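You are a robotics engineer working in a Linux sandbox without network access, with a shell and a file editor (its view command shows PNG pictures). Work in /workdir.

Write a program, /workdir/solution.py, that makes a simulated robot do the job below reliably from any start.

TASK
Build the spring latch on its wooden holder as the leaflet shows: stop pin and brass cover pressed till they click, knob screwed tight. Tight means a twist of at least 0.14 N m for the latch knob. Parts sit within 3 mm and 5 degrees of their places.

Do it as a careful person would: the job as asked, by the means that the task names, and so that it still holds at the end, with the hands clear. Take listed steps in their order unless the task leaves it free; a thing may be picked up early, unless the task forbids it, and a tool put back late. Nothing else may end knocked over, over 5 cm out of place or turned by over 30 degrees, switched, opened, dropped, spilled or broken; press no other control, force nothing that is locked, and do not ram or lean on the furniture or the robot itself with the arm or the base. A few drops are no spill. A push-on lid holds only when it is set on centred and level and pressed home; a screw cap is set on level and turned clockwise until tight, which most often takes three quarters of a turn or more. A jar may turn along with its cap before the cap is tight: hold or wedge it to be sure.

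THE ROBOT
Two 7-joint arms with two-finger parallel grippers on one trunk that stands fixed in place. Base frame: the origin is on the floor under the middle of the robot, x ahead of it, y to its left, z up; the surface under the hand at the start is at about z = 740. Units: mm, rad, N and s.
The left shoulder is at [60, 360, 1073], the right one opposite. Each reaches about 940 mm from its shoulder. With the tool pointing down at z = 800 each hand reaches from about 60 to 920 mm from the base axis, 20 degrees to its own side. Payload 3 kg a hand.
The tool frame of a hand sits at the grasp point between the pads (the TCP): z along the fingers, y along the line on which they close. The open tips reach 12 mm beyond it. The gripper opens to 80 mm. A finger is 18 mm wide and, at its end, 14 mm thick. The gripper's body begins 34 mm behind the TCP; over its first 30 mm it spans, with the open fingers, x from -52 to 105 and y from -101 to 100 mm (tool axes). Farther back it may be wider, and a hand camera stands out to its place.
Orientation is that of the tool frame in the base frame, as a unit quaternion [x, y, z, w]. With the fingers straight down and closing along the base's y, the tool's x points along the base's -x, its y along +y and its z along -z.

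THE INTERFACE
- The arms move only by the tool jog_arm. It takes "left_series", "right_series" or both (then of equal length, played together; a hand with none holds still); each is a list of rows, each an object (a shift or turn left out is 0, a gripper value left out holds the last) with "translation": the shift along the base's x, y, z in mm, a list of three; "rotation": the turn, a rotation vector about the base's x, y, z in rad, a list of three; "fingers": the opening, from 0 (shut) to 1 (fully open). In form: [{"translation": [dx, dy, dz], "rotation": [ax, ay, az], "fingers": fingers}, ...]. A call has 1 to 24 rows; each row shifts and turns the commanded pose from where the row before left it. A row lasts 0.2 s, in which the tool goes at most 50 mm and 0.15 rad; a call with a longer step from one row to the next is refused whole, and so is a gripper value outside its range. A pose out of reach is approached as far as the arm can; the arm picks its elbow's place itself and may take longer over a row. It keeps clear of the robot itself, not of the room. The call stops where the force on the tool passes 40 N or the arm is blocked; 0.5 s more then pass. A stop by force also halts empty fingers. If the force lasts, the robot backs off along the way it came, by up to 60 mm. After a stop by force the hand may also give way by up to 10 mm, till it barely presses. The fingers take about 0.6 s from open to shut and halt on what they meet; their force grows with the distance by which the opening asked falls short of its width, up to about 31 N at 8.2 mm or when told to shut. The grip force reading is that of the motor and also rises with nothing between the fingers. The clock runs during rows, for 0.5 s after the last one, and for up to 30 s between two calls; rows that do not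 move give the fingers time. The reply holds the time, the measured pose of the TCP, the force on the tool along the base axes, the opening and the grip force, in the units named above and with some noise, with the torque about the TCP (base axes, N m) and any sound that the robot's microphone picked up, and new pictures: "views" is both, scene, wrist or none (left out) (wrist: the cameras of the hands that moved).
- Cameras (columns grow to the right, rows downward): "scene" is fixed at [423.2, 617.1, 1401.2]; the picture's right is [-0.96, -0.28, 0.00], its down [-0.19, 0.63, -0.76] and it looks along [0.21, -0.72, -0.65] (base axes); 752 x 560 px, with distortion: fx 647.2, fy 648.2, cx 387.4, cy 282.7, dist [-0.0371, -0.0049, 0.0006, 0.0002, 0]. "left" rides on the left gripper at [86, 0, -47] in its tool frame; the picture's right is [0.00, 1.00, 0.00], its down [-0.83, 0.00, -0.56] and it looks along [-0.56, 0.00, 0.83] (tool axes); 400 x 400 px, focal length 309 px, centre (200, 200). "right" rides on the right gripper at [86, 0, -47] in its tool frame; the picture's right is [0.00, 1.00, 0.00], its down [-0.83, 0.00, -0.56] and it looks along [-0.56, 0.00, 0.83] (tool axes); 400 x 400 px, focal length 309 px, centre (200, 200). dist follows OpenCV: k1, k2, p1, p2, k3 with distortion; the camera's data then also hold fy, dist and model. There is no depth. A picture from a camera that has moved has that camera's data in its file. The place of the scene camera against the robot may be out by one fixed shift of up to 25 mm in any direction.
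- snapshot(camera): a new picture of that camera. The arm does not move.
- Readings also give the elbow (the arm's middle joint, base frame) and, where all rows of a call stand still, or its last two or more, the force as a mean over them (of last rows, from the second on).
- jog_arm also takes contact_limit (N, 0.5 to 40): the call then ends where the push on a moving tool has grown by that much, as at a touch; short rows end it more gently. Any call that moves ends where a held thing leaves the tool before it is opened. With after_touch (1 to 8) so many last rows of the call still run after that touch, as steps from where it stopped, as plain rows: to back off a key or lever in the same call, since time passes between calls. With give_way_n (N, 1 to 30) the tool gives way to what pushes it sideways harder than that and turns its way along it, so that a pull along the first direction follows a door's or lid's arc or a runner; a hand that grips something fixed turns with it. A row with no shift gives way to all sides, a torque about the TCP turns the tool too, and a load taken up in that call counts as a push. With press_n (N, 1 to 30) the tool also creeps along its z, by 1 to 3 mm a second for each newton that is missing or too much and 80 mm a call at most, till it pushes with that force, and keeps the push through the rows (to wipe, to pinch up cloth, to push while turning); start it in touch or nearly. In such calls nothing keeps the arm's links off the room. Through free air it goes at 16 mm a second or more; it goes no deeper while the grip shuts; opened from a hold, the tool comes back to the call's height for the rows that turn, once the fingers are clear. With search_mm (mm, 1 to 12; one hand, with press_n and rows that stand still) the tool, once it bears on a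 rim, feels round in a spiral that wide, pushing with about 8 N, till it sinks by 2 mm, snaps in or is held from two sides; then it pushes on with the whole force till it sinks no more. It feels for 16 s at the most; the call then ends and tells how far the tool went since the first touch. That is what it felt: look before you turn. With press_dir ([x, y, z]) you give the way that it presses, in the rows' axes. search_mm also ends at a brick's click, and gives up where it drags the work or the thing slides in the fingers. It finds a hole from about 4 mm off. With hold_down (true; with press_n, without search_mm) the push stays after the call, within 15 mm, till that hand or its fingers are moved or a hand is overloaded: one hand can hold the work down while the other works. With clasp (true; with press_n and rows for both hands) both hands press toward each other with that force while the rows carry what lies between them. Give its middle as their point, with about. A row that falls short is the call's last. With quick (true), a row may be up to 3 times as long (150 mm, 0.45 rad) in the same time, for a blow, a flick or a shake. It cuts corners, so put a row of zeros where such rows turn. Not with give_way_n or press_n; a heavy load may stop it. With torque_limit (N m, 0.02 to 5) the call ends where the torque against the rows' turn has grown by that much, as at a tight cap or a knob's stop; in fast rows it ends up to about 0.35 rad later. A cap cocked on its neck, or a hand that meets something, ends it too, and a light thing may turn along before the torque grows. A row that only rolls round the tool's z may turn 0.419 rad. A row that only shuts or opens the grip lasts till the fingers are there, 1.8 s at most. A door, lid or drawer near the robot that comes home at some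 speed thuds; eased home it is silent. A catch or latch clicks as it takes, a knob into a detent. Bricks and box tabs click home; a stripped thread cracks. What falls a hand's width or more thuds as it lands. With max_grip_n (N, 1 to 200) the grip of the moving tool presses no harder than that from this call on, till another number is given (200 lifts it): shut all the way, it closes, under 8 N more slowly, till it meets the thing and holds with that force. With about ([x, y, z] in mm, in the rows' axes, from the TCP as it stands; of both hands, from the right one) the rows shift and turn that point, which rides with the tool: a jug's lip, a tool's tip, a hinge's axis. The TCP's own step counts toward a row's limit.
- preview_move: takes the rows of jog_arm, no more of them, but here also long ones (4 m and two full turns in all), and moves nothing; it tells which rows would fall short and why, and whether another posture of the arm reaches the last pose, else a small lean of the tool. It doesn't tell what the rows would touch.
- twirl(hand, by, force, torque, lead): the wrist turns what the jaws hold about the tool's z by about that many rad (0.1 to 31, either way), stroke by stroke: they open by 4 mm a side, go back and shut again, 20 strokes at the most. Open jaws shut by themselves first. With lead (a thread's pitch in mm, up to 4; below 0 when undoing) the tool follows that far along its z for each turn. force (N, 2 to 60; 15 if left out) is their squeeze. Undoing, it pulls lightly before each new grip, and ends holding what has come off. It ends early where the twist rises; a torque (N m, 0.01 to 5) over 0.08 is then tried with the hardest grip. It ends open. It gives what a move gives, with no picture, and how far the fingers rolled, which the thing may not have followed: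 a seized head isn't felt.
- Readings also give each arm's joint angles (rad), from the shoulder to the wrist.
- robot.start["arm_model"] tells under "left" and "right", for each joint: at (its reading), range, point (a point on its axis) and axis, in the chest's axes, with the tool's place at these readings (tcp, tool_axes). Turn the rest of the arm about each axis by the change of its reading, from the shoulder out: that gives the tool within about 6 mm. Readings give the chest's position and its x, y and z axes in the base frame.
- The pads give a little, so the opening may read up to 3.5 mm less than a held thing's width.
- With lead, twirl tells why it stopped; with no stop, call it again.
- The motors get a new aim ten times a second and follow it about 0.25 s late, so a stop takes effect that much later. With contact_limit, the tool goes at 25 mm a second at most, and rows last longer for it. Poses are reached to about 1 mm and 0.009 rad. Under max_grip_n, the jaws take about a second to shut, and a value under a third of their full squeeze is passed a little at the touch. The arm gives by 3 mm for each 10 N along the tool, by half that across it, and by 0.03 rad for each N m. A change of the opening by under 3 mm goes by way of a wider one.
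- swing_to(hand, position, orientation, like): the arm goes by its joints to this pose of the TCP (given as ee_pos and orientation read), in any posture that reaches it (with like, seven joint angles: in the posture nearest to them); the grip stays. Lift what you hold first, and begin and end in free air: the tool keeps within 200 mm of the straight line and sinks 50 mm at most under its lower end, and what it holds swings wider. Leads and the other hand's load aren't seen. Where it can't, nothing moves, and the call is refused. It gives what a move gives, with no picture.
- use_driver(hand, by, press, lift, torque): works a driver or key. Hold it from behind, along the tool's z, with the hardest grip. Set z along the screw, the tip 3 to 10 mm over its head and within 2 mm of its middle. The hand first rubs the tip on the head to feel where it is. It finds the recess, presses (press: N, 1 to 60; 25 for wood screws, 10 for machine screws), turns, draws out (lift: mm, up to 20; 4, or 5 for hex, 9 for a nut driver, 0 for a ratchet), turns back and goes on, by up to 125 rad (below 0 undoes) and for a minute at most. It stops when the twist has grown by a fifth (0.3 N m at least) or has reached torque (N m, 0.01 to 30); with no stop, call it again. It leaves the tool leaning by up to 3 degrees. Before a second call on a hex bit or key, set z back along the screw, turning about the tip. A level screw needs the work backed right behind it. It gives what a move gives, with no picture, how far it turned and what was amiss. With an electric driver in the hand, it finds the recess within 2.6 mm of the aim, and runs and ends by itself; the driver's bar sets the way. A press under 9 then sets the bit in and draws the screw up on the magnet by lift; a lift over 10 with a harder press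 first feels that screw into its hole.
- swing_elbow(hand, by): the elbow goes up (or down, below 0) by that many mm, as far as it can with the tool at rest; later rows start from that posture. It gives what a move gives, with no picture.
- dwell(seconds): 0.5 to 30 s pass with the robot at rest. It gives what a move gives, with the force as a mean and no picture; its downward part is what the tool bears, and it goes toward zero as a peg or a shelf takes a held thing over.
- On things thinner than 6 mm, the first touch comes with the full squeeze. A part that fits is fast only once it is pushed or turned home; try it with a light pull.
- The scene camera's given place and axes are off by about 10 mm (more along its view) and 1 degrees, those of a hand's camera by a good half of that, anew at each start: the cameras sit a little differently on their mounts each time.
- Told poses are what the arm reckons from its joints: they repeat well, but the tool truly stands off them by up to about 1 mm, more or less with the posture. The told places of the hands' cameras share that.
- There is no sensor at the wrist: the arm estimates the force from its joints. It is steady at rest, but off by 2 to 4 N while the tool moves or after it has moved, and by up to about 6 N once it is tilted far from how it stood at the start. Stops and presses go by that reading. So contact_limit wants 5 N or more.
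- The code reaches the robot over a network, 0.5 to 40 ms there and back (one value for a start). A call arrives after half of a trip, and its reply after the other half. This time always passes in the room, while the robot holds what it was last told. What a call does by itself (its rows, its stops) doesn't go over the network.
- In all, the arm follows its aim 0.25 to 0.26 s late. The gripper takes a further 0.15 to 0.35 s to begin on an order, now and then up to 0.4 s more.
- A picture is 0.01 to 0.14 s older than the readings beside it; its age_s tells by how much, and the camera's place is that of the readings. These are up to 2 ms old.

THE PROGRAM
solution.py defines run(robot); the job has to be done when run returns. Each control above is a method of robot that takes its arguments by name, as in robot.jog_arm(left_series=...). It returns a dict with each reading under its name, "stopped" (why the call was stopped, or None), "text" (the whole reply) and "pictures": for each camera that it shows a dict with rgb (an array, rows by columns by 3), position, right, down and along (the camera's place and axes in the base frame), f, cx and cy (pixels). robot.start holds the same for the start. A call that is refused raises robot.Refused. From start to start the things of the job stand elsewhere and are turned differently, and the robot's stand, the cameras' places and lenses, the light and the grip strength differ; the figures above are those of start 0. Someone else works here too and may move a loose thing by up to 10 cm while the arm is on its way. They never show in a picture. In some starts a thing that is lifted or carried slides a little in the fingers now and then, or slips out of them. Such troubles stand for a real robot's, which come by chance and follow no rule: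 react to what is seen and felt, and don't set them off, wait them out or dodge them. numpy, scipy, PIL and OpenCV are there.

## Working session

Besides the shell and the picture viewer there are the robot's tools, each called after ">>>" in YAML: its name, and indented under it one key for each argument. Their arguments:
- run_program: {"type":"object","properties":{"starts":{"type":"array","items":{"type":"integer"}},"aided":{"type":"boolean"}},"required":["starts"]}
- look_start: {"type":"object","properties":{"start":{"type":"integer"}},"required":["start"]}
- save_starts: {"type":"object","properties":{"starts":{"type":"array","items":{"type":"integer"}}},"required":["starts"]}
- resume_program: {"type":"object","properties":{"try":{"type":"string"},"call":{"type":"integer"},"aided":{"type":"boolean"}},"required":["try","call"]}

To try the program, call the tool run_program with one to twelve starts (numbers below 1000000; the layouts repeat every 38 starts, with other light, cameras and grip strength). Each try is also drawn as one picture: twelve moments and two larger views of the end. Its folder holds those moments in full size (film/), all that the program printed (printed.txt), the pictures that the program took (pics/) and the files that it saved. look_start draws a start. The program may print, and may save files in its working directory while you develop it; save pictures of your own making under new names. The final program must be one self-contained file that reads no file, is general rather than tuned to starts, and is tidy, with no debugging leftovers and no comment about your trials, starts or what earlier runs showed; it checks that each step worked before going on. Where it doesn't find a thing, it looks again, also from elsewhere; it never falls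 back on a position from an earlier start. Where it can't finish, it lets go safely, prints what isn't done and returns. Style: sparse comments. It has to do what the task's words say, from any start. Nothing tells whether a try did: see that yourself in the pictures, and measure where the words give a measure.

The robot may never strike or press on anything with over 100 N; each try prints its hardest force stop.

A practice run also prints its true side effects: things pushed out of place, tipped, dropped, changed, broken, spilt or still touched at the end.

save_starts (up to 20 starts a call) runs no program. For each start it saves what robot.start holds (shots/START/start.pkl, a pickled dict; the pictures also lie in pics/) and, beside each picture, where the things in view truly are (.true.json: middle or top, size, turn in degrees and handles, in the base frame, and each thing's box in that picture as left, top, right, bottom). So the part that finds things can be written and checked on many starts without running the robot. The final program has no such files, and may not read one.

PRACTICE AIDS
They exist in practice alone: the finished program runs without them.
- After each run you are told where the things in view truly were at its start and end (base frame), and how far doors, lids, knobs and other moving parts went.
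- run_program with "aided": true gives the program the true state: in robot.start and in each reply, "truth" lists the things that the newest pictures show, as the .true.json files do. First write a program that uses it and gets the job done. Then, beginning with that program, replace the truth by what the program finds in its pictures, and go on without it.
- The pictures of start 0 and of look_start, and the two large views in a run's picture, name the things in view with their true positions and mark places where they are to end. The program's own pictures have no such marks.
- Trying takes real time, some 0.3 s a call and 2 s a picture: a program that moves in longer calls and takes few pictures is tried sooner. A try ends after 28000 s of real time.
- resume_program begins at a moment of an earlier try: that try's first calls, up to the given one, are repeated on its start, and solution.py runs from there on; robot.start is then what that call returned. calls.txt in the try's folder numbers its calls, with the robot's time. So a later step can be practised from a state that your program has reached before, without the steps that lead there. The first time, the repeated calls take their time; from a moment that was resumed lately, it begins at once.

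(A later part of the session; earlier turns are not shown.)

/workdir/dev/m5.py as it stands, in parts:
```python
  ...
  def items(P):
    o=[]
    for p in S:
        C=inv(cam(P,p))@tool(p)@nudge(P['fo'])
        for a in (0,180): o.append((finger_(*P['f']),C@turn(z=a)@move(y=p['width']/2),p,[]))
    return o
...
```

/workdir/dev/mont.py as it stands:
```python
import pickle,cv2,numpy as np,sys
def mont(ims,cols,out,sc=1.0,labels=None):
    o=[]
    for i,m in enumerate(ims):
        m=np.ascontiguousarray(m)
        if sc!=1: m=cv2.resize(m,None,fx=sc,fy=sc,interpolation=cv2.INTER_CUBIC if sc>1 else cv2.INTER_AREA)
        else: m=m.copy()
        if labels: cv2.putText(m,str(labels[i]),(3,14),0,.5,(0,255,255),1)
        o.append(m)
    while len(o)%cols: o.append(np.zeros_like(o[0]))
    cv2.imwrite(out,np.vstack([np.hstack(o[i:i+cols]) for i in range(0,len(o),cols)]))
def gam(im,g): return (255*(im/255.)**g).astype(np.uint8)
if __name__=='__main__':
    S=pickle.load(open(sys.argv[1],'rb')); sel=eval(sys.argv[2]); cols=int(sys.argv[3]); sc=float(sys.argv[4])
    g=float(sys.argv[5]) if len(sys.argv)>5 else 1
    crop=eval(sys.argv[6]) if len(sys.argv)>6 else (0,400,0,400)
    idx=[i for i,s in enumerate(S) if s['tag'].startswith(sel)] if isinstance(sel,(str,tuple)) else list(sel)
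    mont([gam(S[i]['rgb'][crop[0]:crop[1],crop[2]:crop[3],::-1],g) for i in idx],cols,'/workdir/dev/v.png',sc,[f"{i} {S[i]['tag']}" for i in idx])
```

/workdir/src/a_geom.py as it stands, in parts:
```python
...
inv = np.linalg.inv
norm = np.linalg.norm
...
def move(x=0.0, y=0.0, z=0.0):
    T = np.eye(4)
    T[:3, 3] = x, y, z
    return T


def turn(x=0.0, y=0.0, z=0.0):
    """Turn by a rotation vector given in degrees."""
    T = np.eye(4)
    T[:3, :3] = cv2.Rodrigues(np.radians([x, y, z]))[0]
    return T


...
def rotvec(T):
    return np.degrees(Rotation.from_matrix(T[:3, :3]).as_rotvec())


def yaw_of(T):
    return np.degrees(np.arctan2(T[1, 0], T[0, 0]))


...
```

```bash
cd /workdir; cat dev/lay.txt | cut -c1-260 | head -90; cat dev/m2.py; cat shots/0/pics/000_scene.true.json 2>/dev/null | head -c 1500; ls shots/0 shots/0/pics
```

```text
0 scene [ 423.2  617.1 1401.2] L [597.7, 182.5, 1068.9] R [524.7, -242.9, 1074.3] [-0.1, 0.1, 1073.0]
     latch plate [791.0, 122.0, 749.0] [110.0, 70.0, 19.0] 50.0 0 [740.0, 759.0]
     nylon guide [746.0, 233.0, 753.0] [12.0, 26.0, 26.0] -151.0 0 [740.0, 766.0]
     nylon guide [718.0, -124.0, 753.0] [12.0, 26.0, 26.0] 13.0 0 [740.0, 766.0]
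     coil spring [835.0, -35.0, 751.0] [46.0, 22.0, 22.0] 177.0 0 [740.0, 762.0]
     latch bar [605.0, -57.0, 746.0] [160.0, 12.0, 12.0] 77.0 0 [740.0, 752.0]
     brass cover [718.0, -231.0, 754.0] [100.0, 38.0, 28.0] -152.0 0 [740.0, 768.0]
     latch knob [518.0, -52.0, 760.0] [28.0, 28.0, 40.0] 59.0 0 [740.0, 780.0]
     stop pin [590.0, 84.0, 750.0] [14.0, 14.0, 20.0] -145.0 0 [740.0, 760.0]
     knob board [570.0, -215.0, 749.0] [100.0, 56.0, 18.0] -90.0 0 [740.0, 758.0]
   other ['axle bolt', 'axle washer', 'brass bush', 'nylon wheel', 'rubber buffer']
1 scene [ 405.4 -897.6 1471.7] L [573.3, 321.2, 1001.9] R [626.7, -157.3, 1001.7] [0.0, -0.1, 1072.9]
     latch plate [784.0, 175.0, 749.0] [110.0, 70.0, 19.0] -27.0 0 [740.0, 759.0]
     nylon guide [671.0, -25.0, 753.0] [12.0, 26.0, 26.0] 85.0 0 [740.0, 766.0]
     nylon guide [561.0, -55.0, 753.0] [12.0, 26.0, 26.0] -88.0 0 [740.0, 766.0]
     coil spring [655.0, 92.0, 751.0] [46.0, 22.0, 22.0] 180.0 0 [740.0, 762.0]
     latch bar [635.0, 207.0, 746.0] [160.0, 12.0, 12.0] -96.0 0 [740.0, 752.0]
     brass cover [735.0, -96.0, 754.0] [100.0, 38.0, 28.0] -151.0 0 [740.0, 768.0]
     latch knob [823.0, -90.0, 760.0] [28.0, 28.0, 40.0] -79.0 0 [740.0, 780.0]
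     stop pin [540.0, -187.0, 750.0] [14.0, 14.0, 20.0] 12.0 0 [740.0, 760.0]
     knob board [620.0, -165.0, 749.0] [100.0, 56.0, 18.0] -90.0 0 [740.0, 758.0]
   other ['axle washer', 'brass bush', 'nylon wheel', 'rubber buffer']
2 scene [ 390.2 -170.4 1649.5] L [475.8, 353.9, 1018.6] R [637.3, -219.9, 1034.9] [0.1, -0.1, 1073.0]
     latch plate [662.0, 231.0, 749.0] [110.0, 70.0, 19.0] -63.0 0 [740.0, 759.0]
     nylon guide [542.0, 81.0, 753.0] [12.0, 26.0, 26.0] -19.0 0 [740.0, 766.0]
     nylon guide [553.0, 149.0, 753.0] [12.0, 26.0, 26.0] 76.0 0 [740.0, 766.0]
     coil spring [502.0, 244.0, 751.0] [46.0, 22.0, 22.0] -20.0 0 [740.0, 762.0]
     latch bar [614.0, -54.0, 746.0] [160.0, 12.0, 12.0] 163.0 0 [740.0, 752.0]
     brass cover [755.0, -56.0, 754.0] [100.0, 38.0, 28.0] 93.0 0 [740.0, 768.0]
     latch knob [751.0, 112.0, 760.0] [28.0, 28.0, 40.0] -63.0 0 [740.0, 780.0]
     stop pin [460.0, -22.0, 750.0] [14.0, 14.0, 20.0] -117.0 0 [740.0, 760.0]
     knob board [520.0, -165.0, 749.0] [100.0, 56.0, 18.0] -90.0 0 [740.0, 758.0]
   other ['axle washer', 'brass bush', 'nylon wheel', 'rubber buffer']
3 scene [ 178.4 -544.6 1419.4] L [489.8, 270.0, 1063.7] R [650.2, -245.7, 1078.8] [0.2, -0.0, 1073.1]
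     latch plate [706.0, 158.0, 749.0] [110.0, 70.0, 19.0] -106.0 0 [740.0, 759.0]
     nylon guide [574.0, 128.0, 753.0] [12.0, 26.0, 26.0] 89.0 0 [740.0, 766.0]
     nylon guide [535.0, 61.0, 753.0] [12.0, 26.0, 26.0] 79.0 0 [740.0, 766.0]
     coil spring [766.0, 277.0, 751.0] [46.0, 22.0, 22.0] 160.0 0 [740.0, 762.0]
     latch bar [472.0, 172.0, 746.0] [160.0, 12.0, 12.0] -90.0 0 [740.0, 752.0]
     brass cover [489.0, 15.0, 754.0] [100.0, 38.0, 28.0] -4.0 0 [740.0, 768.0]
     latch knob [715.0, -82.0, 760.0] [28.0, 28.0, 40.0] -170.0 0 [740.0, 780.0]
     stop pin [507.0, 142.0, 750.0] [14.0, 14.0, 20.0] 46.0 0 [740.0, 760.0]
     knob board [520.0, -215.0, 749.0] [100.0, 56.0, 18.0] -90.0 0 [740.0, 758.0]
   other ['axle washer', 'brass bush', 'nylon wheel', 'rubber buffer']
4 scene [ 314.7 1047.4 1548.1] L [564.6, 403.6, 1052.2] R [562.5, -148.7, 1010.3] [0.0, 0.0, 1073.0]
     latch plate [791.0, 327.0, 749.0] [110.0, 70.0, 19.0] -76.0 0 [740.0, 759.0]
     nylon guide [647.0, 351.0, 753.0] [12.0, 26.0, 26.0] 170.0 0 [740.0, 766.0]
     nylon guide [670.0, 210.0, 753.0] [12.0, 26.0, 26.0] 82.0 0 [740.0, 766.0]
     coil spring [857.0, -1.0, 751.0] [46.0, 22.0, 22.0] -91.0 0 [740.0, 762.0]
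     latch bar [810.0, 225.0, 746.0] [160.0, 12.0, 12.0] -3.0 0 [740.0, 752.0]
     brass cover [724.0, -92.0, 754.0] [100.0, 38.0, 28.0] -120.0 0 [740.0, 768.0]
     latch knob [533.0, 23.0, 760.0] [28.0, 28.0, 40.0] -116.0 0 [740.0, 780.0]
     stop pin [589.0, 42.0, 750.0] [14.0, 14.0, 20.0] -42.0 0 [740.0, 760.0]
     knob board [620.0, -115.0, 749.0] [100.0, 56.0, 18.0] -90.0 0 [740.0, 758.0]
   other ['axle washer', 'brass bush', 'nylon wheel', 'rubber buffer']
5 scene [ 107.   775.1 1478.3] L [483.9, 36.5, 1038.1] R [507.1, -423.5, 1010.0] [-0.1, -0.2, 1073.2]
     latch plate [722.0, 49.0, 749.0] [110.0, 70.0, 19.0] -94.0 0 [740.0, 759.0]
     nylon guide [420.0, 22.0, 753.0] [12.0, 26.0, 26.0] -137.0 0 [740.0, 766.0]
     nylon guide [424.0, -110.0, 753.0] [12.0, 26.0, 26.0] 6.0 0 [740.0, 766.0]
     coil spring [451.0, 77.0, 751.0] [46.0, 22.0, 22.0] 3.0 0 [740.0, 762.0]
     latch bar [670.0, -246.0, 746.0] [160.0, 12.0, 12.0] -119.0 0 [740.0, 752.0]
     brass cover [541.0, -76.0, 754.0] [100.0, 38.0, 28.0] -98.0 0 [740.0, 768.0]
     latch knob [582.0, -318.0, 760.0] [28.0, 28.0, 40.0] 118.0 0 [740.0, 780.0]
     stop pin [665.0, -385.0, 750.0] [14.0, 14.0, 20.0] -151.0 0 [740.0, 760.0]
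     knob board [520.0, -315.0, 749.0] [100.0, 56.0, 18.0] -90.0 0 [740.0, 758.0]
   other ['axle board', 'axle washer', 'brass bush', 'nylon wheel', 'rubber buffer']
6 scene [ 166.3 -619.1 1338. ] L [502.2, 302.6, 1031.2] R [593.7, -169.7, 1060.1] [-0.1, -0.0, 1072.9]
     latch plate [664.0, 232.0, 749.0] [110.0, 70.0, 19.0] 161.0 0 [740.0, 759.0]
     nylon guide [628.0, 50.0, 753.0] [12.0, 26.0, 26.0] 105.0 0 [740.0, 766.0]
     nylon guide [414.0, 191.0, 753.0] [12.0, 26.0, 26.0] -150.0 0 [740.0, 766.0]
     coil spring [553.0, 175.0, 751.0] [46.0, 22.0, 22.0] 84.0 0 [740.0, 762.0]
     latch bar [663.0, 129.0, 746.0] [160.0, 12.0, 12.0] 167.0 0 [740.0, 752.0]
     brass cover [695.0, -178.0, 754.0] [100.0, 38.0, 28.0] -164.0 0 [740.0, 768.0]
     latch knob [616.0, -261.0, 760.0] [28.0, 28.0, 40.0] 130.0 0 [740.0, 780.0]
     stop pin [411.0, 77.0, 750.0] [14.0, 14.0, 20.0] -93.0 0 [740.0, 760.0]
   other ['axle board', 'axle washer', 'brass bush', 'nylon wheel', 'rubber buffer']
7 scene [ 229.4   73.2 2022.2] L [588.3, 330.8, 996.7] R [665.6, -120.4, 1086.3] [0.1, 0.1, 1072.9]
     latch plate [734.0, 159.0, 749.0] [110.0, 70.0, 19.0] 17.0 0 [740.0, 759.0]
     nylon guide [496.0, 25.0, 753.0] [12.0, 26.0, 26.0] -66.0 0 [740.0, 766.0]
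     nylon guide [489.0, 209.0, 753.0] [12.0, 26.0, 26.0] -133.0 0 [740.0, 766.0]
     coil spring [567.0, 70.0, 751.0] [46.0, 22.0, 22.0] 102.0 0 [740.0, 762.0]
     latch bar [623.0, 264.0, 746.0] [160.0, 12.0, 12.0] -80.0 0 [740.0, 752.0]
     brass cover [702.0, -140.0, 754.0] [100.0, 38.0, 28.0] -32.0 0 [740.0, 768.0]
     latch knob [526.0, -71.0, 760.0] [28.0, 28.0, 40.0] -63.0 0 [740.0, 780.0]
     stop pin [612.0, -239.0, 750.0] [14.0, 14.0, 20.0] 132.0 0 [740.0, 760.0]
   other ['axle board', 'axle washer', 'brass bush', 'nylon wheel', 'rubber buffer']
8 scene [ 240.5  947.7 1485.9] L [618.6, 246.0, 1080.9] R [544.6, -240.3, 985.2] [0.1, 0.1, 1073.0]
     latch plate [736.0, 143.0, 749.0] [110.0, 70.0, 19.0] 103.0 0 [740.0, 759.0]
     nylon guide [463.0, 153.0, 753.0] [12.0, 26.0, 26.0] -145.0 0 [740.0, 766.0]
     nylon guide [461.0, 84.0, 753.0] [12.0, 26.0, 26.0] -122.0 0 [740.0, 766.0]
exec(open('/workdir/dev/met.py').read())
from functools import lru_cache
def mir(solids,sx=(1,-1),sy=(1,-1)): return [s*[a,b,1] for s in solids for a in sx for b in sy]
UP=(0,0,1)
@lru_cache(200)
def plate_(t,hx,hy,hr,p0,p1,f0,f1,wi,wo,fy,ph,b0,by0,by1,bh,c0,c1,ri,ro,rh,fh,s0,s1,sy,sh):
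    return Shape([box(-55,55,-35,35,0,t)]+mir([box(p0,p1,wi,wo,t,ph),box(p0,f0,fy,wi,t,ph),box(f1,p1,fy,wi,t,ph),box(b0,55,by0,by1,t,bh)])+mir([box(c0,c1,ri,ro,t,rh)],(1,))+[box(c0,c1,-ri,ri,t,fh),box(s0,s1,-sy,sy,t,sh)],[(circle(hr,t,a*hx,b*hy,16),UP) for a in (1,-1) for b in (1,-1)])
@lru_cache(200)
def holder_(a,b,h,px,py,pr,ph,pr2,ph2,tx,ty,th,sy,sr,sh):
    return Shape([box(-a,a,-b,b,0,h)]+[lathe([(pr,h),(pr,ph),(pr2,ph2)],s*px,s*py,20) for s in (1,-1)]+mir([box(-tx,tx,b,ty,0,th),lathe([(sr,th),(sr,sh)],0,sy,20)],(1,)))
@lru_cache(200)
def cover_(a,b,h,t,s0,s1,sy):
    return Shape([box(-a,a,-b,b,h-t,h)]+mir([box(-a,a,b-t,b,0,h-t)],(1,)),[(box(s0,s1,-sy,sy,h,h)[0],UP)])
@lru_cache(200)
def board_(x1,r1,x2,r2):
    return Shape([box(-50,50,-28,28,0,18)],[(circle(r1,18,x1),UP),(circle(r2,18,x2),UP)])
@lru_cache(200)
def bar_(e0,l0,l1,e1,e1z,x1,r1,x2,r2):
    return Shape([[square(-80,e0,e0,6),square(l0,6,6,6),square(l1,6,6,6),square(80,e1,e1z,6)]],[(circle(r1,12,x1,n=16),UP),(circle(r2,12,x2,n=16),UP)])
@lru_cache(200)
def guide_(a,e,m,hi,xi):
    return Shape([[square(-6,e,e,13),square(-a,13,13,13),square(a,13,13,13),square(6,e,e,13)]],[(square(s*6,m,m,13),(s,0,0)) for s in (1,-1)])
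@lru_cache(200)
def pin_(r,z0,z1,r1):
    return Shape([lathe([(r,z0),(r,z1),(r1,20)])],step=1)
@lru_cache(200)
def knob_(r0,z0,z1,z2,r2,rn,zn):
    return Shape([lathe([(r0,z0),(14,z1),(14,z2),(r2,40)],n=32),lathe([(rn,zn),(rn,z0)])],step=1)
P=pickle.load(open('dev/P1.pkl','rb'))
P.update(plate=[3,38,28,3.6,34,53,36.6,50.4,13.5,16,9.3,19,51,17,21,8,-30,11.5,12,14.5,9,5,15,17.5,8,7],
 holder=[60,42,18,38,28,3,24,1.6,28,12,66,3,54,5,5],h=[700,29,740,-91],cover=[50,19,28,2,-5,33,7],board=[-25,7,28,3.5],
 bar=[3.5,-75,72,3,3,-68,3,20,3.5],ba=[513,-20,740,-91],guide=[4.5,11.5,8.5,0,0],g=[569,166,740,103],pin=[7,6,18.5,5.5],pi=[657,105,740,0],knob=[10,20,24,35,9,6,8],k=[636,174,740,0])
F=dict(plate=(plate_,'p'),holder=(holder_,'h'),cover=(cover_,'c'),board=(board_,'b'),bar=(bar_,'ba'),guide=(guide_,'g'),pin=(pin_,'pi'),knob=(knob_,'k'))
MODE='told'
def cam(P,p): return (told(p) if MODE=='told' else tool(p)@MOUNT)@nudge(P['m'+p['hand'][0]])
def mk(names,S=S6+S7):
    def items(P):
        o=[]
        for p in S:
            for n in names:
                if p['tag'].startswith(n): o.append((F[n][0](*P[n]),inv(cam(P,p))@flat(P[F[n][1]]),p,[]))
        return o
    return items
if __name__=='__main__':
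    P=gfit(P,['h'],mk(['holder']),(15,10,6,4))
    P=gfit(P,['h','holder'],mk(['holder']),(6,4,3,2))
    P=gfit(P,['ml','mr','h','p','b','c'],mk(['holder','plate','board','cover']),(4,3,2,2))
    for n in F:
        print(n); P=gfit(P,[F[n][1]],mk([n]),(6,4,3),verbose=False,prior={F[n][1]:[3,3,.3,3]}); P=gfit(P,[n,F[n][1]],mk([n]),(5,4,3,2,2,1.5),prior={F[n][1]:[3,3,.3,3]})
    pickle.dump(P,open('dev/P2.pkl','wb'))
    for MODE in ('told','tool'):
        print(MODE); gfit(P,['ml','mr','h','p','b','c'],mk(['holder','plate','board','cover']),(4,3,2,2))
{"time_s": 0.0, "things": [{"name": "latch plate", "centre": [791.0, 122.0, 749.0], "size": [110.0, 70.0, 19.0], "yaw": 50.0, "tilt": 0, "foot_top_z": [740.0, 759.0], "box": [182, 322, 281, 391]}, {"name": "nylon guide", "centre": [746.0, 233.0, 753.0], "size": [12.0, 26.0, 26.0], "yaw": -151.0, "tilt": 0, "foot_top_z": [740.0, 766.0], "box": [214, 409, 229, 442]}, {"name": "nylon guide", "centre": [718.0, -124.0, 753.0], "size": [12.0, 26.0, 26.0], "yaw": 13.0, "tilt": 0, "foot_top_z": [740.0, 766.0], "box": [341, 234, 351, 258]}, {"name": "coil spring", "centre": [835.0, -35.0, 751.0], "size": [46.0, 22.0, 22.0], "yaw": 177.0, "tilt": 0, "foot_top_z": [740.0, 762.0], "box": [235, 258, 268, 279]}, {"name": "latch bar", "centre": [605.0, -57.0, 746.0], "size": [160.0, 12.0, 12.0], "yaw": 77.0, "tilt": 0, "foot_top_z": [740.0, 752.0], "box": [376, 259, 431, 329]}, {"name": "brass cover", "centre": [718.0, -231.0, 754.0], "size": [100.0, 38.0, 28.0], "yaw": -152.0, "tilt": 0, "foot_top_z": [740.0, 768.0], "box": [337, 191, 398, 224]}, {"name": "latch knob", "centre": [518.0, -52.0, 760.0], "size": [28.0, 28.0, 40.0], "yaw": 59.0, "tilt": 0, "foot_top_z": [740.0, 780.0], "box": [454, 285, 475, 311]}, {"name": "stop pin", "centre":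 [590.0, 84.0, 750.0], "size": [14.0, 14.0, 20.0], "yaw": -145.0, "tilt": 0, "foot_top_z": [740.0, 760.0], "box": [381, 355, 392, 370]}, {"name": "knob board", "centre": [570.0, -215.0, 749.0], "size": [100.0, 56.0, 18.0], "yaw": -90.0, "tilt": 0, "footshots/0:
pics
start.pkl

shots/0/pics:
000_left.json
000_left.png
000_left.true.json
000_right.json
000_right.png
000_right.true.json
000_scene.json
000_scene.png
000_scene.true.json
```

View /workdir/start0/pics/000_scene.png

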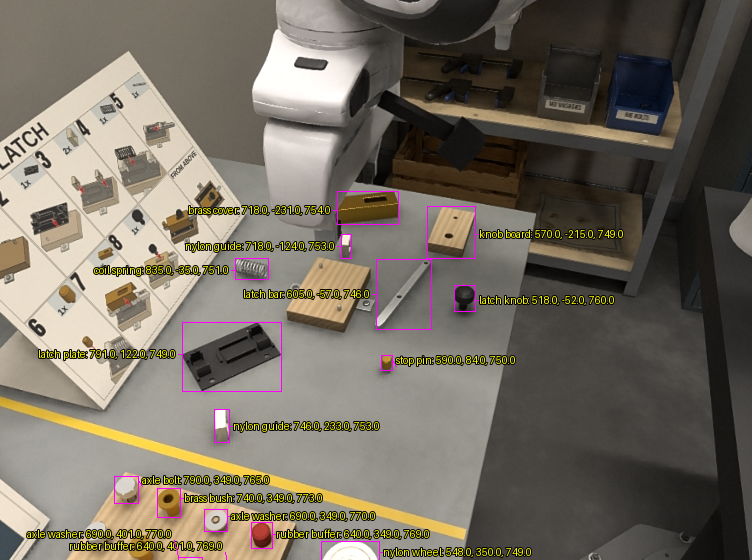

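View /workdir/dev/leaf.png

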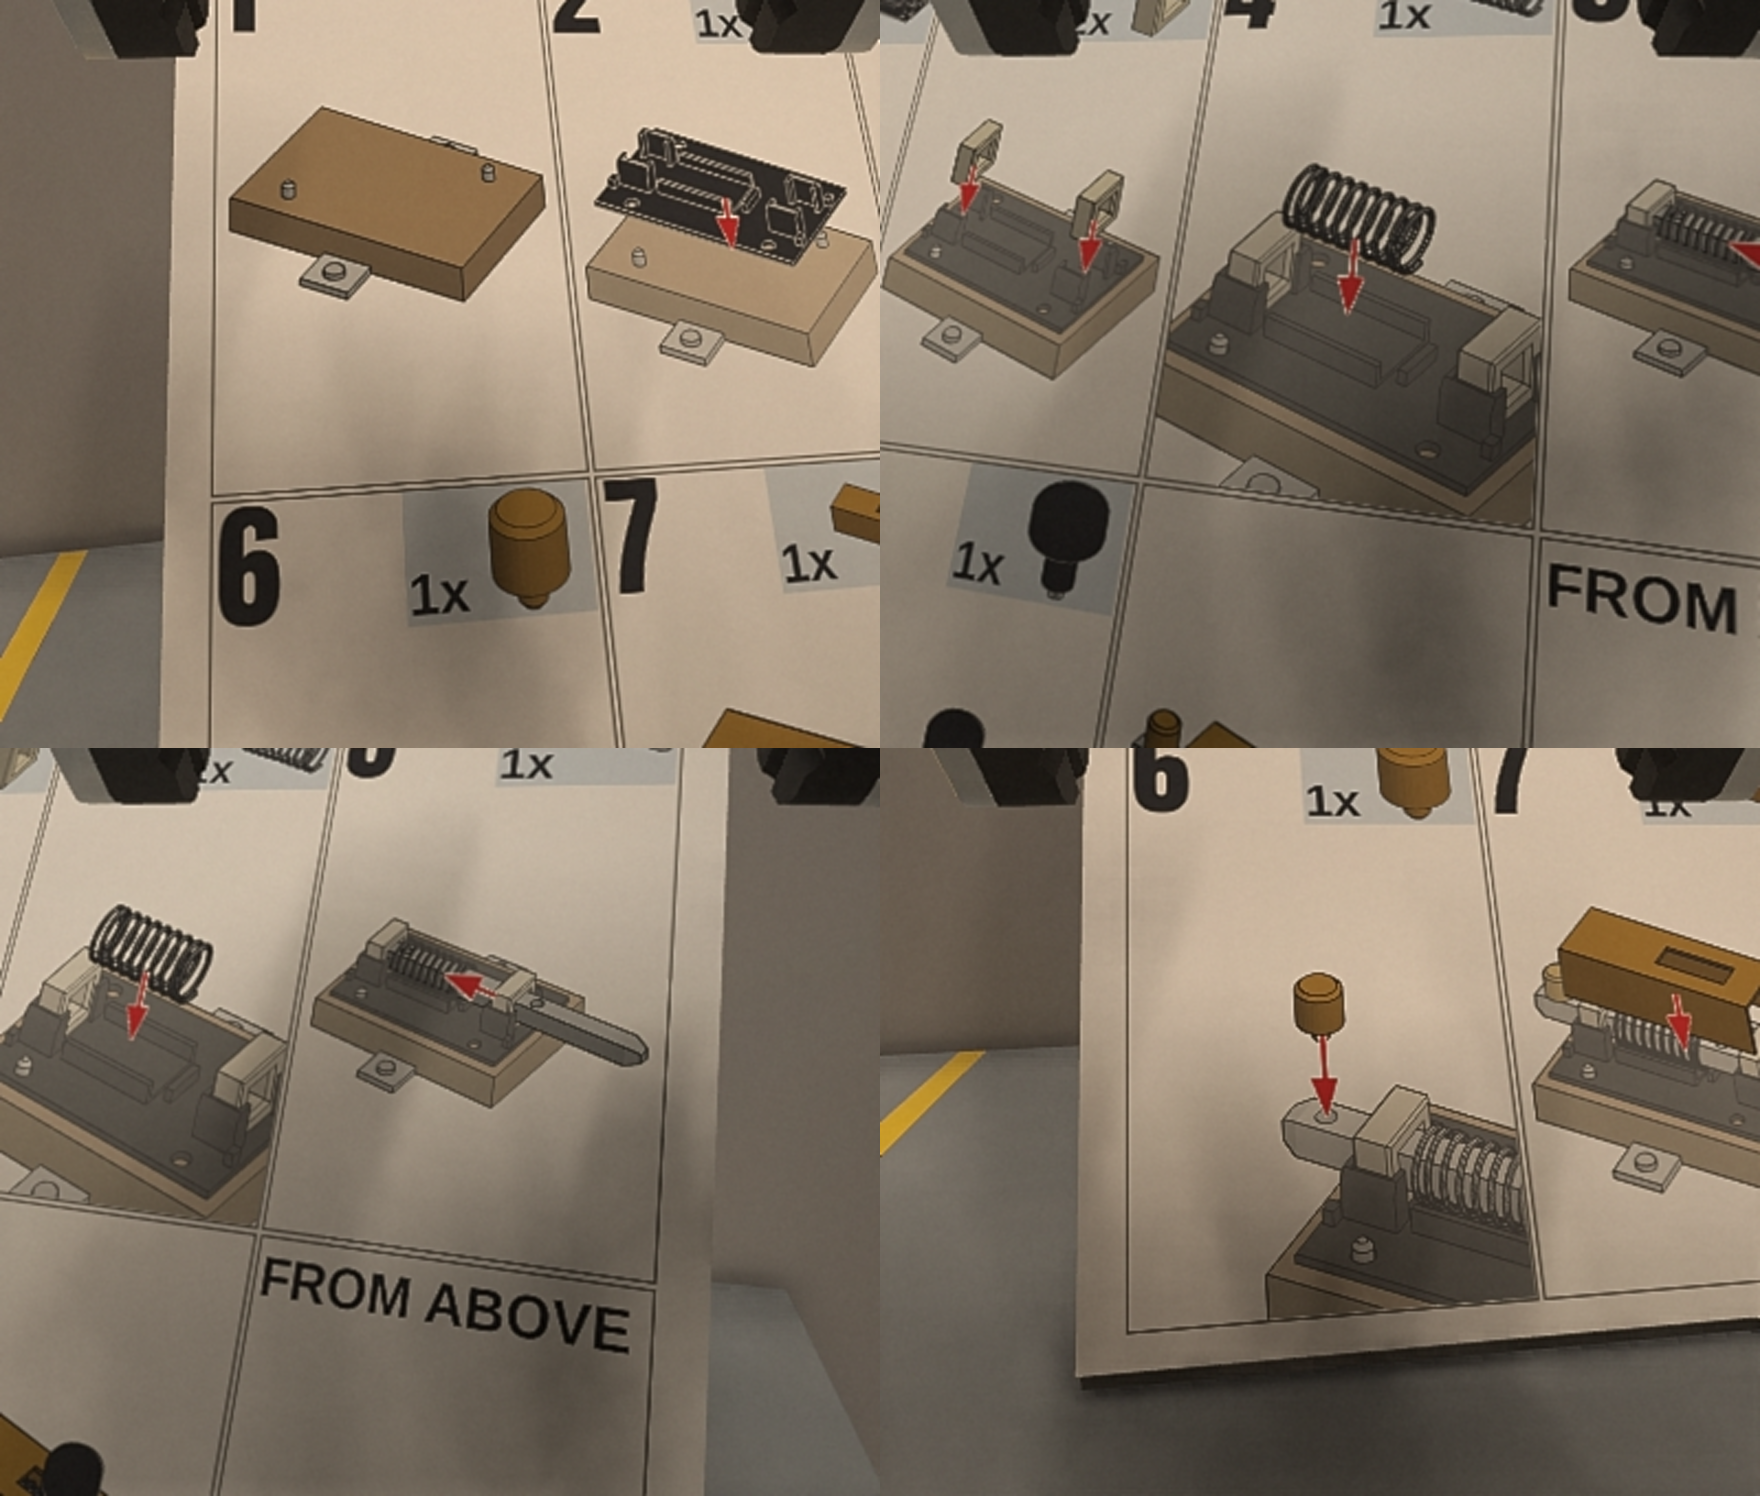

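```bash
cd /workdir; grep -A10 '^16 ' dev/lay.txt | cut -c1-200; cat dev/e5.py; cat runs/007_start16/calls.txt | head -10; ls runs
```

```text
16 scene [ 552.5 -477.8 1443.6] L [494.1, 229.2, 1003.4] R [526.4, -101.1, 1088.1] [-0.1, 0.1, 1073.0]
     latch plate [676.0, 284.0, 749.0] [110.0, 70.0, 19.0] -12.0 0 [740.0, 759.0]
     nylon guide [569.0, 166.0, 753.0] [12.0, 26.0, 26.0] 103.0 0 [740.0, 766.0]
     nylon guide [577.0, -60.0, 753.0] [12.0, 26.0, 26.0] -30.0 0 [740.0, 766.0]
     coil spring [497.0, 151.0, 751.0] [46.0, 22.0, 22.0] -79.0 0 [740.0, 762.0]
     latch bar [513.0, -20.0, 746.0] [160.0, 12.0, 12.0] -91.0 0 [740.0, 752.0]
     brass cover [653.0, -82.0, 754.0] [100.0, 38.0, 28.0] 104.0 0 [740.0, 768.0]
     latch knob [636.0, 174.0, 760.0] [28.0, 28.0, 40.0] -90.0 0 [740.0, 780.0]
     stop pin [657.0, 105.0, 750.0] [14.0, 14.0, 20.0] -173.0 0 [740.0, 760.0]
     knob board [570.0, -165.0, 749.0] [100.0, 56.0, 18.0] -90.0 0 [740.0, 758.0]
   other ['axle board', 'axle washer', 'brass bush', 'nylon wheel', 'rubber buffer']
def run(robot):
    b=B(robot)
    def both(pl,pr,f):
        d={h:np.array(p)-b.pose(h)[0] for h,p in (('left',pl),('right',pr))}
        n=int(np.ceil(max(np.linalg.norm(v) for v in d.values())/45))
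        rows={h+'_series':[{'translation':(v/n).tolist(),'fingers':f/80}]*n+[{'translation':[0,0,0]}]*2 for h,v in d.items()}
        b.o=robot.jog_arm(views='wrist',**rows)
        for h in d:
            pic=dict(b.o['pictures'][h]); pic.update(tag='survey',truth=b.o.get('truth'),hand=h,tcp=b.o[h+'_ee_pos'],quat=b.o[h+'_orientation'],width=b.o[h+'_width'],q=b.o[h+'_joint angles'])
            b.shots.append(pic)
    both([420,300,975],[420,-100,975],50)
    both([420,100,975],[420,-300,975],50)
    both([670,100,975],[670,-300,975],80)
    both([670,300,975],[670,-100,975],80)
    b.save()
1 0.0 s snapshot
2 2.2 s jog_arm
3 4.3 s jog_arm
4 5.2 s jog_arm
5 5.2 s snapshot
6 8.1 s jog_arm
7 9.0 s jog_arm
8 9.1 s snapshot
9 12.0 s jog_arm
10 12.9 s jog_arm
002_start1
004_start22
005_start22
006_start16
007_start16
008_start0
008_start1
008_start10
008_start11
008_start2
008_start3
008_start4
008_start5
008_start6
008_start7
008_start8
008_start9
```

>>> look_start:
  start: 16

```text
clock: 0.0
left_ee_pos: [494.1, 229.2, 1003.4]
left_orientation: [0.001, 1.0, 0.001, 0.0]
left_force: [0.0, 0.0, 0.0]
left_wrist_torque: [0.0, 0.0, 0.0]
left_width: 80.0
left_gripper_force: 0.1
left_joint angles: [0.169, -0.194, 0.122, 2.475, 0.03, 0.857, 0.269]
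left_elbow: [78.1, 346.9, 1399.0]
right_ee_pos: [526.4, -101.1, 1088.1]
right_orientation: [0.0, 1.0, 0.0, 0.0]
right_force: [0.0, 0.0, 0.0]
right_wrist_torque: [0.0, 0.0, 0.0]
right_width: 80.0
right_gripper_force: 0.0
right_joint angles: [0.384, -0.054, 0.12, 2.089, 0.007, 1.108, 0.503]
right_elbow: [116.0, -326.9, 1392.9]
chest position: [-0.1, 0.1, 1073.0]
chest axes: [[1.0, 0.0, 0.0], [0.0, 1.0, 0.0], [0.0, 0.0, 1.0]]
pictures: runs/009_start16/pics/000_scene.png, runs/009_start16/pics/000_right.png, runs/009_start16/pics/000_left.png
```

```bash
cd /workdir; cat > dev/base2.py <<'EOF'
exec_=None
import pickle
np.set_printoptions(suppress=True,precision=2,linewidth=200)
DOWN=turn(y=180)
def flat(x,y,z,a): return move(x,y,z)@turn(z=a)
class B:
    def __init__(s,robot):
        s.r=robot; s.o=robot.start; s.shots=[]
    def T(s,h):
        T=np.eye(4); T[:3,:3]=Rotation.from_quat(s.o[h+'_orientation']).as_matrix(); T[:3,3]=s.o[h+'_ee_pos']; return T
    def jog(s,h,rows,**k):
        s.o=s.r.jog_arm(**{h+'_series':rows},**k)
        if s.o['stopped']: print('   STOP',s.o['stopped'])
        return s.o
    def go(s,h,T=None,f=None,step=45,rstep=.14,tail=0,**k):
        T0=s.T(h); T=T0 if T is None else T
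        d=T[:3,3]-T0[:3,3]; w=np.radians(rotvec(T@inv(T0)))
        n=max(1,int(np.ceil(max(norm(d)/step,norm(w)/rstep))))
        row={'translation':(d/n).tolist(),'rotation':(w/n).tolist()}
        if f is not None: row['fingers']=f/80
        rows=[row]*n+[{'translation':[0,0,0]}]*tail
        while rows:
            s.jog(h,rows[:24],**k); rows=rows[24:]
            if s.o['stopped']: break
        return s.o
    def grip(s,h,f,**k): return s.jog(h,[{'fingers':f/80}],**k)
    def still(s,h,n,**k): return s.jog(h,[{'translation':[0,0,0]}]*n,**k)
    def snap(s,h,tag):
        o=s.r.snapshot(camera=h); pic=dict(o['pictures'][h]); pic['tag']=tag; pic['truth']=o.get('truth'); pic['hand']=h
        if h!='scene': pic['tcp']=s.o[h+'_ee_pos']; pic['quat']=s.o[h+'_orientation']; pic['width']=s.o[h+'_width']; pic['q']=s.o[h+'_joint angles']
        s.shots.append(pic); pickle.dump(s.shots,open('shots.pkl','wb')); return pic
    def st(s,h,tag='',F=np.eye(4)):
        o=s.o; T=inv(F)@s.T(h); print(tag,o['clock'],T[:3,3],'z',(T[:3,2]*57.3)[:2],'yaw',round(yaw_of(T@DOWN),1),'F',F[:3,:3].T@o[h+'_force'],'T',o[h+'_wrist_torque'],'w',o[h+'_width'],o[h+'_gripper_force'],{k:v for k,v in o.items() if not k.startswith(('left','right','chest')) and k not in('text','pictures','clock','stopped','truth','arm_model')})
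    def txt(s): print('   >',' | '.join(l for l in s.o['text'].split('\n') if not l.startswith(('left_','right_','chest','clock'))))
    def pick(s,h,G,w,up=80,**k):
        s.go(h,move(z=up)@G,f=w); s.go(h,move(z=10)@G); s.go(h,G,step=5,tail=1); s.snap(h,'pre'); s.grip(h,0,**k); s.st(h,'grip'); s.go(h,move(z=up)@G,step=20); s.st(h,'lift'); s.snap(h,'held')
H=flat(704.9,29.5,740,-90.3); PL=H@move(z=18.2)
def tl(x,y,z,a): return flat(x,y,z,a)@DOWN
EOF
cat > dev/f1.py <<'EOF'
def run(robot):
    b=B(robot); L,R='left','right'
    b.go(R,tl(500,-250,950,0))
    g=tl(-5,0,15.8,0)
    b.pick(L,flat(676,284,740,-12)@g,42)
    b.go(L,move(z=60)@PL@g); b.go(L,move(z=13)@PL@g,tail=2); b.snap(L,'hover'); b.st(L,'hover',PL)
    b.go(L,move(z=-3)@PL@g,step=3,contact_limit=6); b.st(L,'down',PL); b.txt(); b.snap(L,'down')
    b.still(L,4,press_n=10); b.st(L,'press',PL); b.txt()
    b.grip(L,40); b.go(L,move(z=70)@PL@g); b.snap(L,'after')
    g=tl(0,0,13+17.5,0)
    b.go(L,move(z=90)@PL@g)
    b.pick(L,flat(569,166,740,103-180)@g,42)
    D=PL@move(-42,0,3)@g
    b.go(L,move(z=60)@D); b.go(L,move(z=20)@D,tail=2); b.snap(L,'hover'); b.st(L,'hover',PL)
    b.go(L,move(z=-3)@D,step=3,contact_limit=6); b.st(L,'down',PL); b.txt(); b.snap(L,'down')
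    b.still(L,4,press_n=10,search_mm=3); b.st(L,'press',PL); b.txt()
    b.grip(L,40); b.go(L,move(z=70)@D); b.snap(L,'after')
    b.pick(L,flat(577,-60,740,-30)@g,42)
    D=PL@move(42,0,3)@g
    b.go(L,move(z=60)@D); b.go(L,move(z=20)@D,tail=2); b.snap(L,'hover'); b.st(L,'hover',PL)
    b.go(L,move(z=-3)@D,step=3,contact_limit=6); b.st(L,'down',PL); b.txt(); b.snap(L,'down')
    b.still(L,4,press_n=10,search_mm=3); b.st(L,'press',PL); b.txt()
    b.grip(L,40); b.go(L,move(z=70)@D); b.snap(L,'after')
    g=tl(0,0,11+6,0)
    b.pick(L,flat(497,151,740,-79)@g,42,max_grip_n=10)
    D=PL@move(-9,0,5)@g
    b.go(L,move(z=60)@D); b.go(L,move(z=20)@D,tail=2); b.snap(L,'hover'); b.st(L,'hover',PL)
    b.go(L,move(z=0)@D,step=3,contact_limit=6); b.st(L,'down',PL); b.txt(); b.snap(L,'down')
    b.grip(L,32,max_grip_n=200); b.go(L,move(z=70)@D); b.snap(L,'after')
EOF
cat src/a_geom.py dev/base2.py dev/f1.py > solution.py
```

```text
(no output)
```

>>> run_program:
  starts: [16]
  aided: true

```text
start 16: the program ran to its end; ended at 97 s after 65 calls; force stops 0; side effects: none; picture: runs/010_start16/film.png
truly, at the start (base frame, mm): latch plate middle [676.0, 284.0, 749.0], turned -12.0 degrees; nylon guide middle [569.0, 166.0, 753.0], turned 103.0 degrees; nylon guide middle [577.0, -60.0, 753.0], turned -30.0 degrees; coil spring middle [497.0, 151.0, 751.0], turned -79.0 degrees; latch bar middle [513.0, -20.0, 746.0], turned -91.0 degrees; brass cover middle [653.0, -82.0, 754.0], turned 104.0 degrees; latch knob middle [636.0, 174.0, 760.0], turned -90.0 degrees; stop pin middle [657.0, 105.0, 750.0], turned -173.0 degrees; nylon wheel middle [548.0, 400.0, 749.0], turned -90.0 degrees; rubber buffer middle [640.0, 399.0, 769.0], turned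 -90.0 degrees; knob board middle [570.0, -165.0, 749.0], turned -90.0 degrees; axle washer middle [690.0, 399.0, 770.0], turned -90.0 degrees; rubber buffer middle [640.0, 451.0, 769.0], turned -90.0 degrees; brass bush middle [740.0, 399.0, 773.0], turned -90.0 degrees; axle washer middle [690.0, 451.0, 770.0], turned -90.0 degrees; axle board middle [715.0, 425.0, 756.0], turned -90.0 degrees
truly, at the end (base frame, mm): latch plate middle [677.0, 284.0, 749.0], turned -12.0 degrees; nylon guide middle [703.0, 71.0, 773.0], turned 89.0 degrees; nylon guide middle [704.0, -15.0, 773.0], turned -91.0 degrees; coil spring middle [705.0, 38.0, 771.0], turned -90.0 degrees; latch bar middle [513.0, -20.0, 746.0], turned -91.0 degrees; brass cover middle [653.0, -82.0, 754.0], turned 104.0 degrees; stop pin middle [657.0, 105.0, 750.0], turned -173.0 degrees; leaflet middle [912.0, 85.0, 873.0], turned -80.0 degrees; knob board middle [570.0, -165.0, 749.0], turned -90.0 degrees; axle board middle [715.0, 425.0, 756.0], turned -90.0 degrees; nylon wheel middle [548.0, 400.0, 749.0], turned -90.0 degrees
0.07] yaw -76.9 F [-1.  -0.7  1.1] T [0.23, -0.13, -0.05] w 25.3 21.7 {}
hover 26.8 [-41.2   -0.42  53.5 ] z [0.24 0.24] yaw 0.1 F [ 0.4 -0.1  0.6] T [0.1, 0.0, -0.1] w 25.3 21.8 {}
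   STOP stopped in row 8 (left hand): the force on the tool changed by as much as was asked; the commanded pose now lies on the row's line, as far along as the tool got
down 29.2 [-41.9    0.18  32.  ] z [-0.41  0.08] yaw 0.1 F [ 0.9 -0.9  1.5] T [0.11, 0.02, -0.06] w 25.3 22.1 {'stopped in row 8 (left hand)': "the force on the tool changed by as much as was asked; the commanded pose now lies on the row's line, as far along as the tool got"}
   > left joints allow a turn about the tool's z of: [2.967, -3.665] | stopped in row 8 (left hand): the force on the tool changed by as much as was asked; the commanded pose now lies on the row's line, as far along as the tool got
press 46.4 [-41.89  -2.22  31.8 ] z [0.   0.16] yaw -1.1 F [ 3.01 -0.98  7.9 ] T [0.05, -0.02, -0.12] w 25.3 22.8 {'the left tool went since the first touch': [-2.9, 0.2, 0.0]}
   > left joints allow a turn about the tool's z of: [2.967, -3.665] | the left tool went since the first touch: [-2.9, 0.2, 0.0]
grip 54.8 [576.4 -60.4 769.6] z [-0.52  0.26] yaw -30.1 F [-0.7  0.6  0.5] T [0.13, 0.06, -0.1] w 25.3 21.8 {}
lift 56.4 [577.6 -60.  850.4] z [-0.19  0.17] yaw -30.0 F [-0.5  1.9  1.7] T [-0.28, 0.07, -0.14] w 25.3 22.0 {}
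hover 59.6 [41.8   0.42 53.4 ] z [-0.    0.16] yaw -0.2 F [-0.69 -1.    1.1 ] T [0.02, -0.13, -0.05] w 25.3 22.2 {}
down 61.7 [42.1  -0.28 31.5 ] z [0. 0.] yaw -0.2 F [-0.69 -1.1   3.3 ] T [-0.06, -0.02, 0.13] w 25.3 21.6 {}
   > left joints allow a turn about the tool's z of: [2.967, -3.316]
press 78.9 [45.4  -0.56 31.4 ] z [-0.16  0.  ] yaw -1.2 F [-0.81  1.5   7.7 ] T [0.25, 0.03, -0.09] w 25.3 21.8 {'the left tool went since the first touch': [-0.1, -3.1, 0.0]}
   > left joints allow a turn about the tool's z of: [2.967, -3.316] | the left tool went since the first touch: [-0.1, -3.1, 0.0]
grip 88.7 [496.6 150.6 756.5] z [ 0.18 -0.15] yaw -79.3 F [0.  0.9 0.2] T [-0.01, 0.05, 0.02] w 21.6 9.4 {}
lift 90.2 [496.2 151.1 837.2] z [0.15 0.18] yaw -78.8 F [-1.7 -1.9 -0.3] T [0.32, -0.09, -0.14] w 21.6 8.7 {}
hover 93.0 [-8.9  -0.25 42.7 ] z [ 0.32 -0.16] yaw 0.1 F [-0.3 -0.5  0.2] T [0.14, 0.03, 0.03] w 21.6 8.9 {}
down 95.0 [-8.7  -0.15 21.8 ] z [-0.24 -0.08] yaw 0.1 F [-0.61  2.8   0.5 ] T [-0.11, 0.37, 0.11] w 21.6 9.1 {}
   > left joints allow a turn about the tool's z of: [2.967, -3.491]
```

```bash
cd /workdir; head -24 runs/010_start16/printed.txt | cut -c1-220; python3 dev/mont.py runs/010_start16/shots.pkl "range(0,15)" 5 1 .7
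```

```text
grip 6.8 [671.2 285.2 755.4] z [-0.1   0.13] yaw -12.0 F [-0.9 -1.6  1.1] T [0.27, -0.03, 0.05] w 28.3 22.6 {}
lift 8.3 [670.6 284.7 834.6] z [-0.1   0.13] yaw -11.9 F [-1.2  0.9  0.9] T [0.09, -0.03, 0.02] w 0.0 16.2 {}
   STOP stopped in row 1 (left hand): the held thing left the tool; the commanded pose is now the measured one
hover 11.9 [-5.   -0.03 28.4 ] z [-0.16  0.32] yaw -0.1 F [-1.01  1.09 -0.3 ] T [-0.02, 0.18, 0.0] w 0.0 16.2 {}
down 13.7 [-5.1  -0.13 14.3 ] z [-0.16 -0.16] yaw -0.0 F [-0.6 -0.6  1.9] T [0.02, 0.19, 0.07] w 0.0 16.5 {}
   > left joints allow a turn about the tool's z of: [2.967, -3.491]
press 15.0 [-5.1  -0.13 14.3 ] z [-0.08 -0.08] yaw -0.1 F [-3.57 -5.62 11.4 ] T [0.04, 0.19, 0.07] w 0.0 16.5 {}
   > left joints allow a turn about the tool's z of: [2.967, -3.491]
grip 22.9 [568.7 166.  770. ] z [-0.38  0.45] yaw -76.9 F [0.  0.2 1.5] T [-0.04, 0.07, 0.13] w 25.3 22.4 {}
lift 24.4 [569.6 165.7 850.8] z [ 0.09 -0.07] yaw -76.9 F [-1.  -0.7  1.1] T [0.23, -0.13, -0.05] w 25.3 21.7 {}
hover 26.8 [-41.2   -0.42  53.5 ] z [0.24 0.24] yaw 0.1 F [ 0.4 -0.1  0.6] T [0.1, 0.0, -0.1] w 25.3 21.8 {}
   STOP stopped in row 8 (left hand): the force on the tool changed by as much as was asked; the commanded pose now lies on the row's line, as far along as the tool got
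down 29.2 [-41.9    0.18  32.  ] z [-0.41  0.08] yaw 0.1 F [ 0.9 -0.9  1.5] T [0.11, 0.02, -0.06] w 25.3 22.1 {'stopped in row 8 (left hand)': "the force on the tool changed by as much as was asked; the commanded pose no
   > left joints allow a turn about the tool's z of: [2.967, -3.665] | stopped in row 8 (left hand): the force on the tool changed by as much as was asked; the commanded pose now lies on the row's line, as far along as t
press 46.4 [-41.89  -2.22  31.8 ] z [0.   0.16] yaw -1.1 F [ 3.01 -0.98  7.9 ] T [0.05, -0.02, -0.12] w 25.3 22.8 {'the left tool went since the first touch': [-2.9, 0.2, 0.0]}
   > left joints allow a turn about the tool's z of: [2.967, -3.665] | the left tool went since the first touch: [-2.9, 0.2, 0.0]
grip 54.8 [576.4 -60.4 769.6] z [-0.52  0.26] yaw -30.1 F [-0.7  0.6  0.5] T [0.13, 0.06, -0.1] w 25.3 21.8 {}
lift 56.4 [577.6 -60.  850.4] z [-0.19  0.17] yaw -30.0 F [-0.5  1.9  1.7] T [-0.28, 0.07, -0.14] w 25.3 22.0 {}
hover 59.6 [41.8   0.42 53.4 ] z [-0.    0.16] yaw -0.2 F [-0.69 -1.    1.1 ] T [0.02, -0.13, -0.05] w 25.3 22.2 {}
down 61.7 [42.1  -0.28 31.5 ] z [0. 0.] yaw -0.2 F [-0.69 -1.1   3.3 ] T [-0.06, -0.02, 0.13] w 25.3 21.6 {}
   > left joints allow a turn about the tool's z of: [2.967, -3.316]
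press 78.9 [45.4  -0.56 31.4 ] z [-0.16  0.  ] yaw -1.2 F [-0.81  1.5   7.7 ] T [0.25, 0.03, -0.09] w 25.3 21.8 {'the left tool went since the first touch': [-0.1, -3.1, 0.0]}
   > left joints allow a turn about the tool's z of: [2.967, -3.316] | the left tool went since the first touch: [-0.1, -3.1, 0.0]
grip 88.7 [496.6 150.6 756.5] z [ 0.18 -0.15] yaw -79.3 F [0.  0.9 0.2] T [-0.01, 0.05, 0.02] w 21.6 9.4 {}
```

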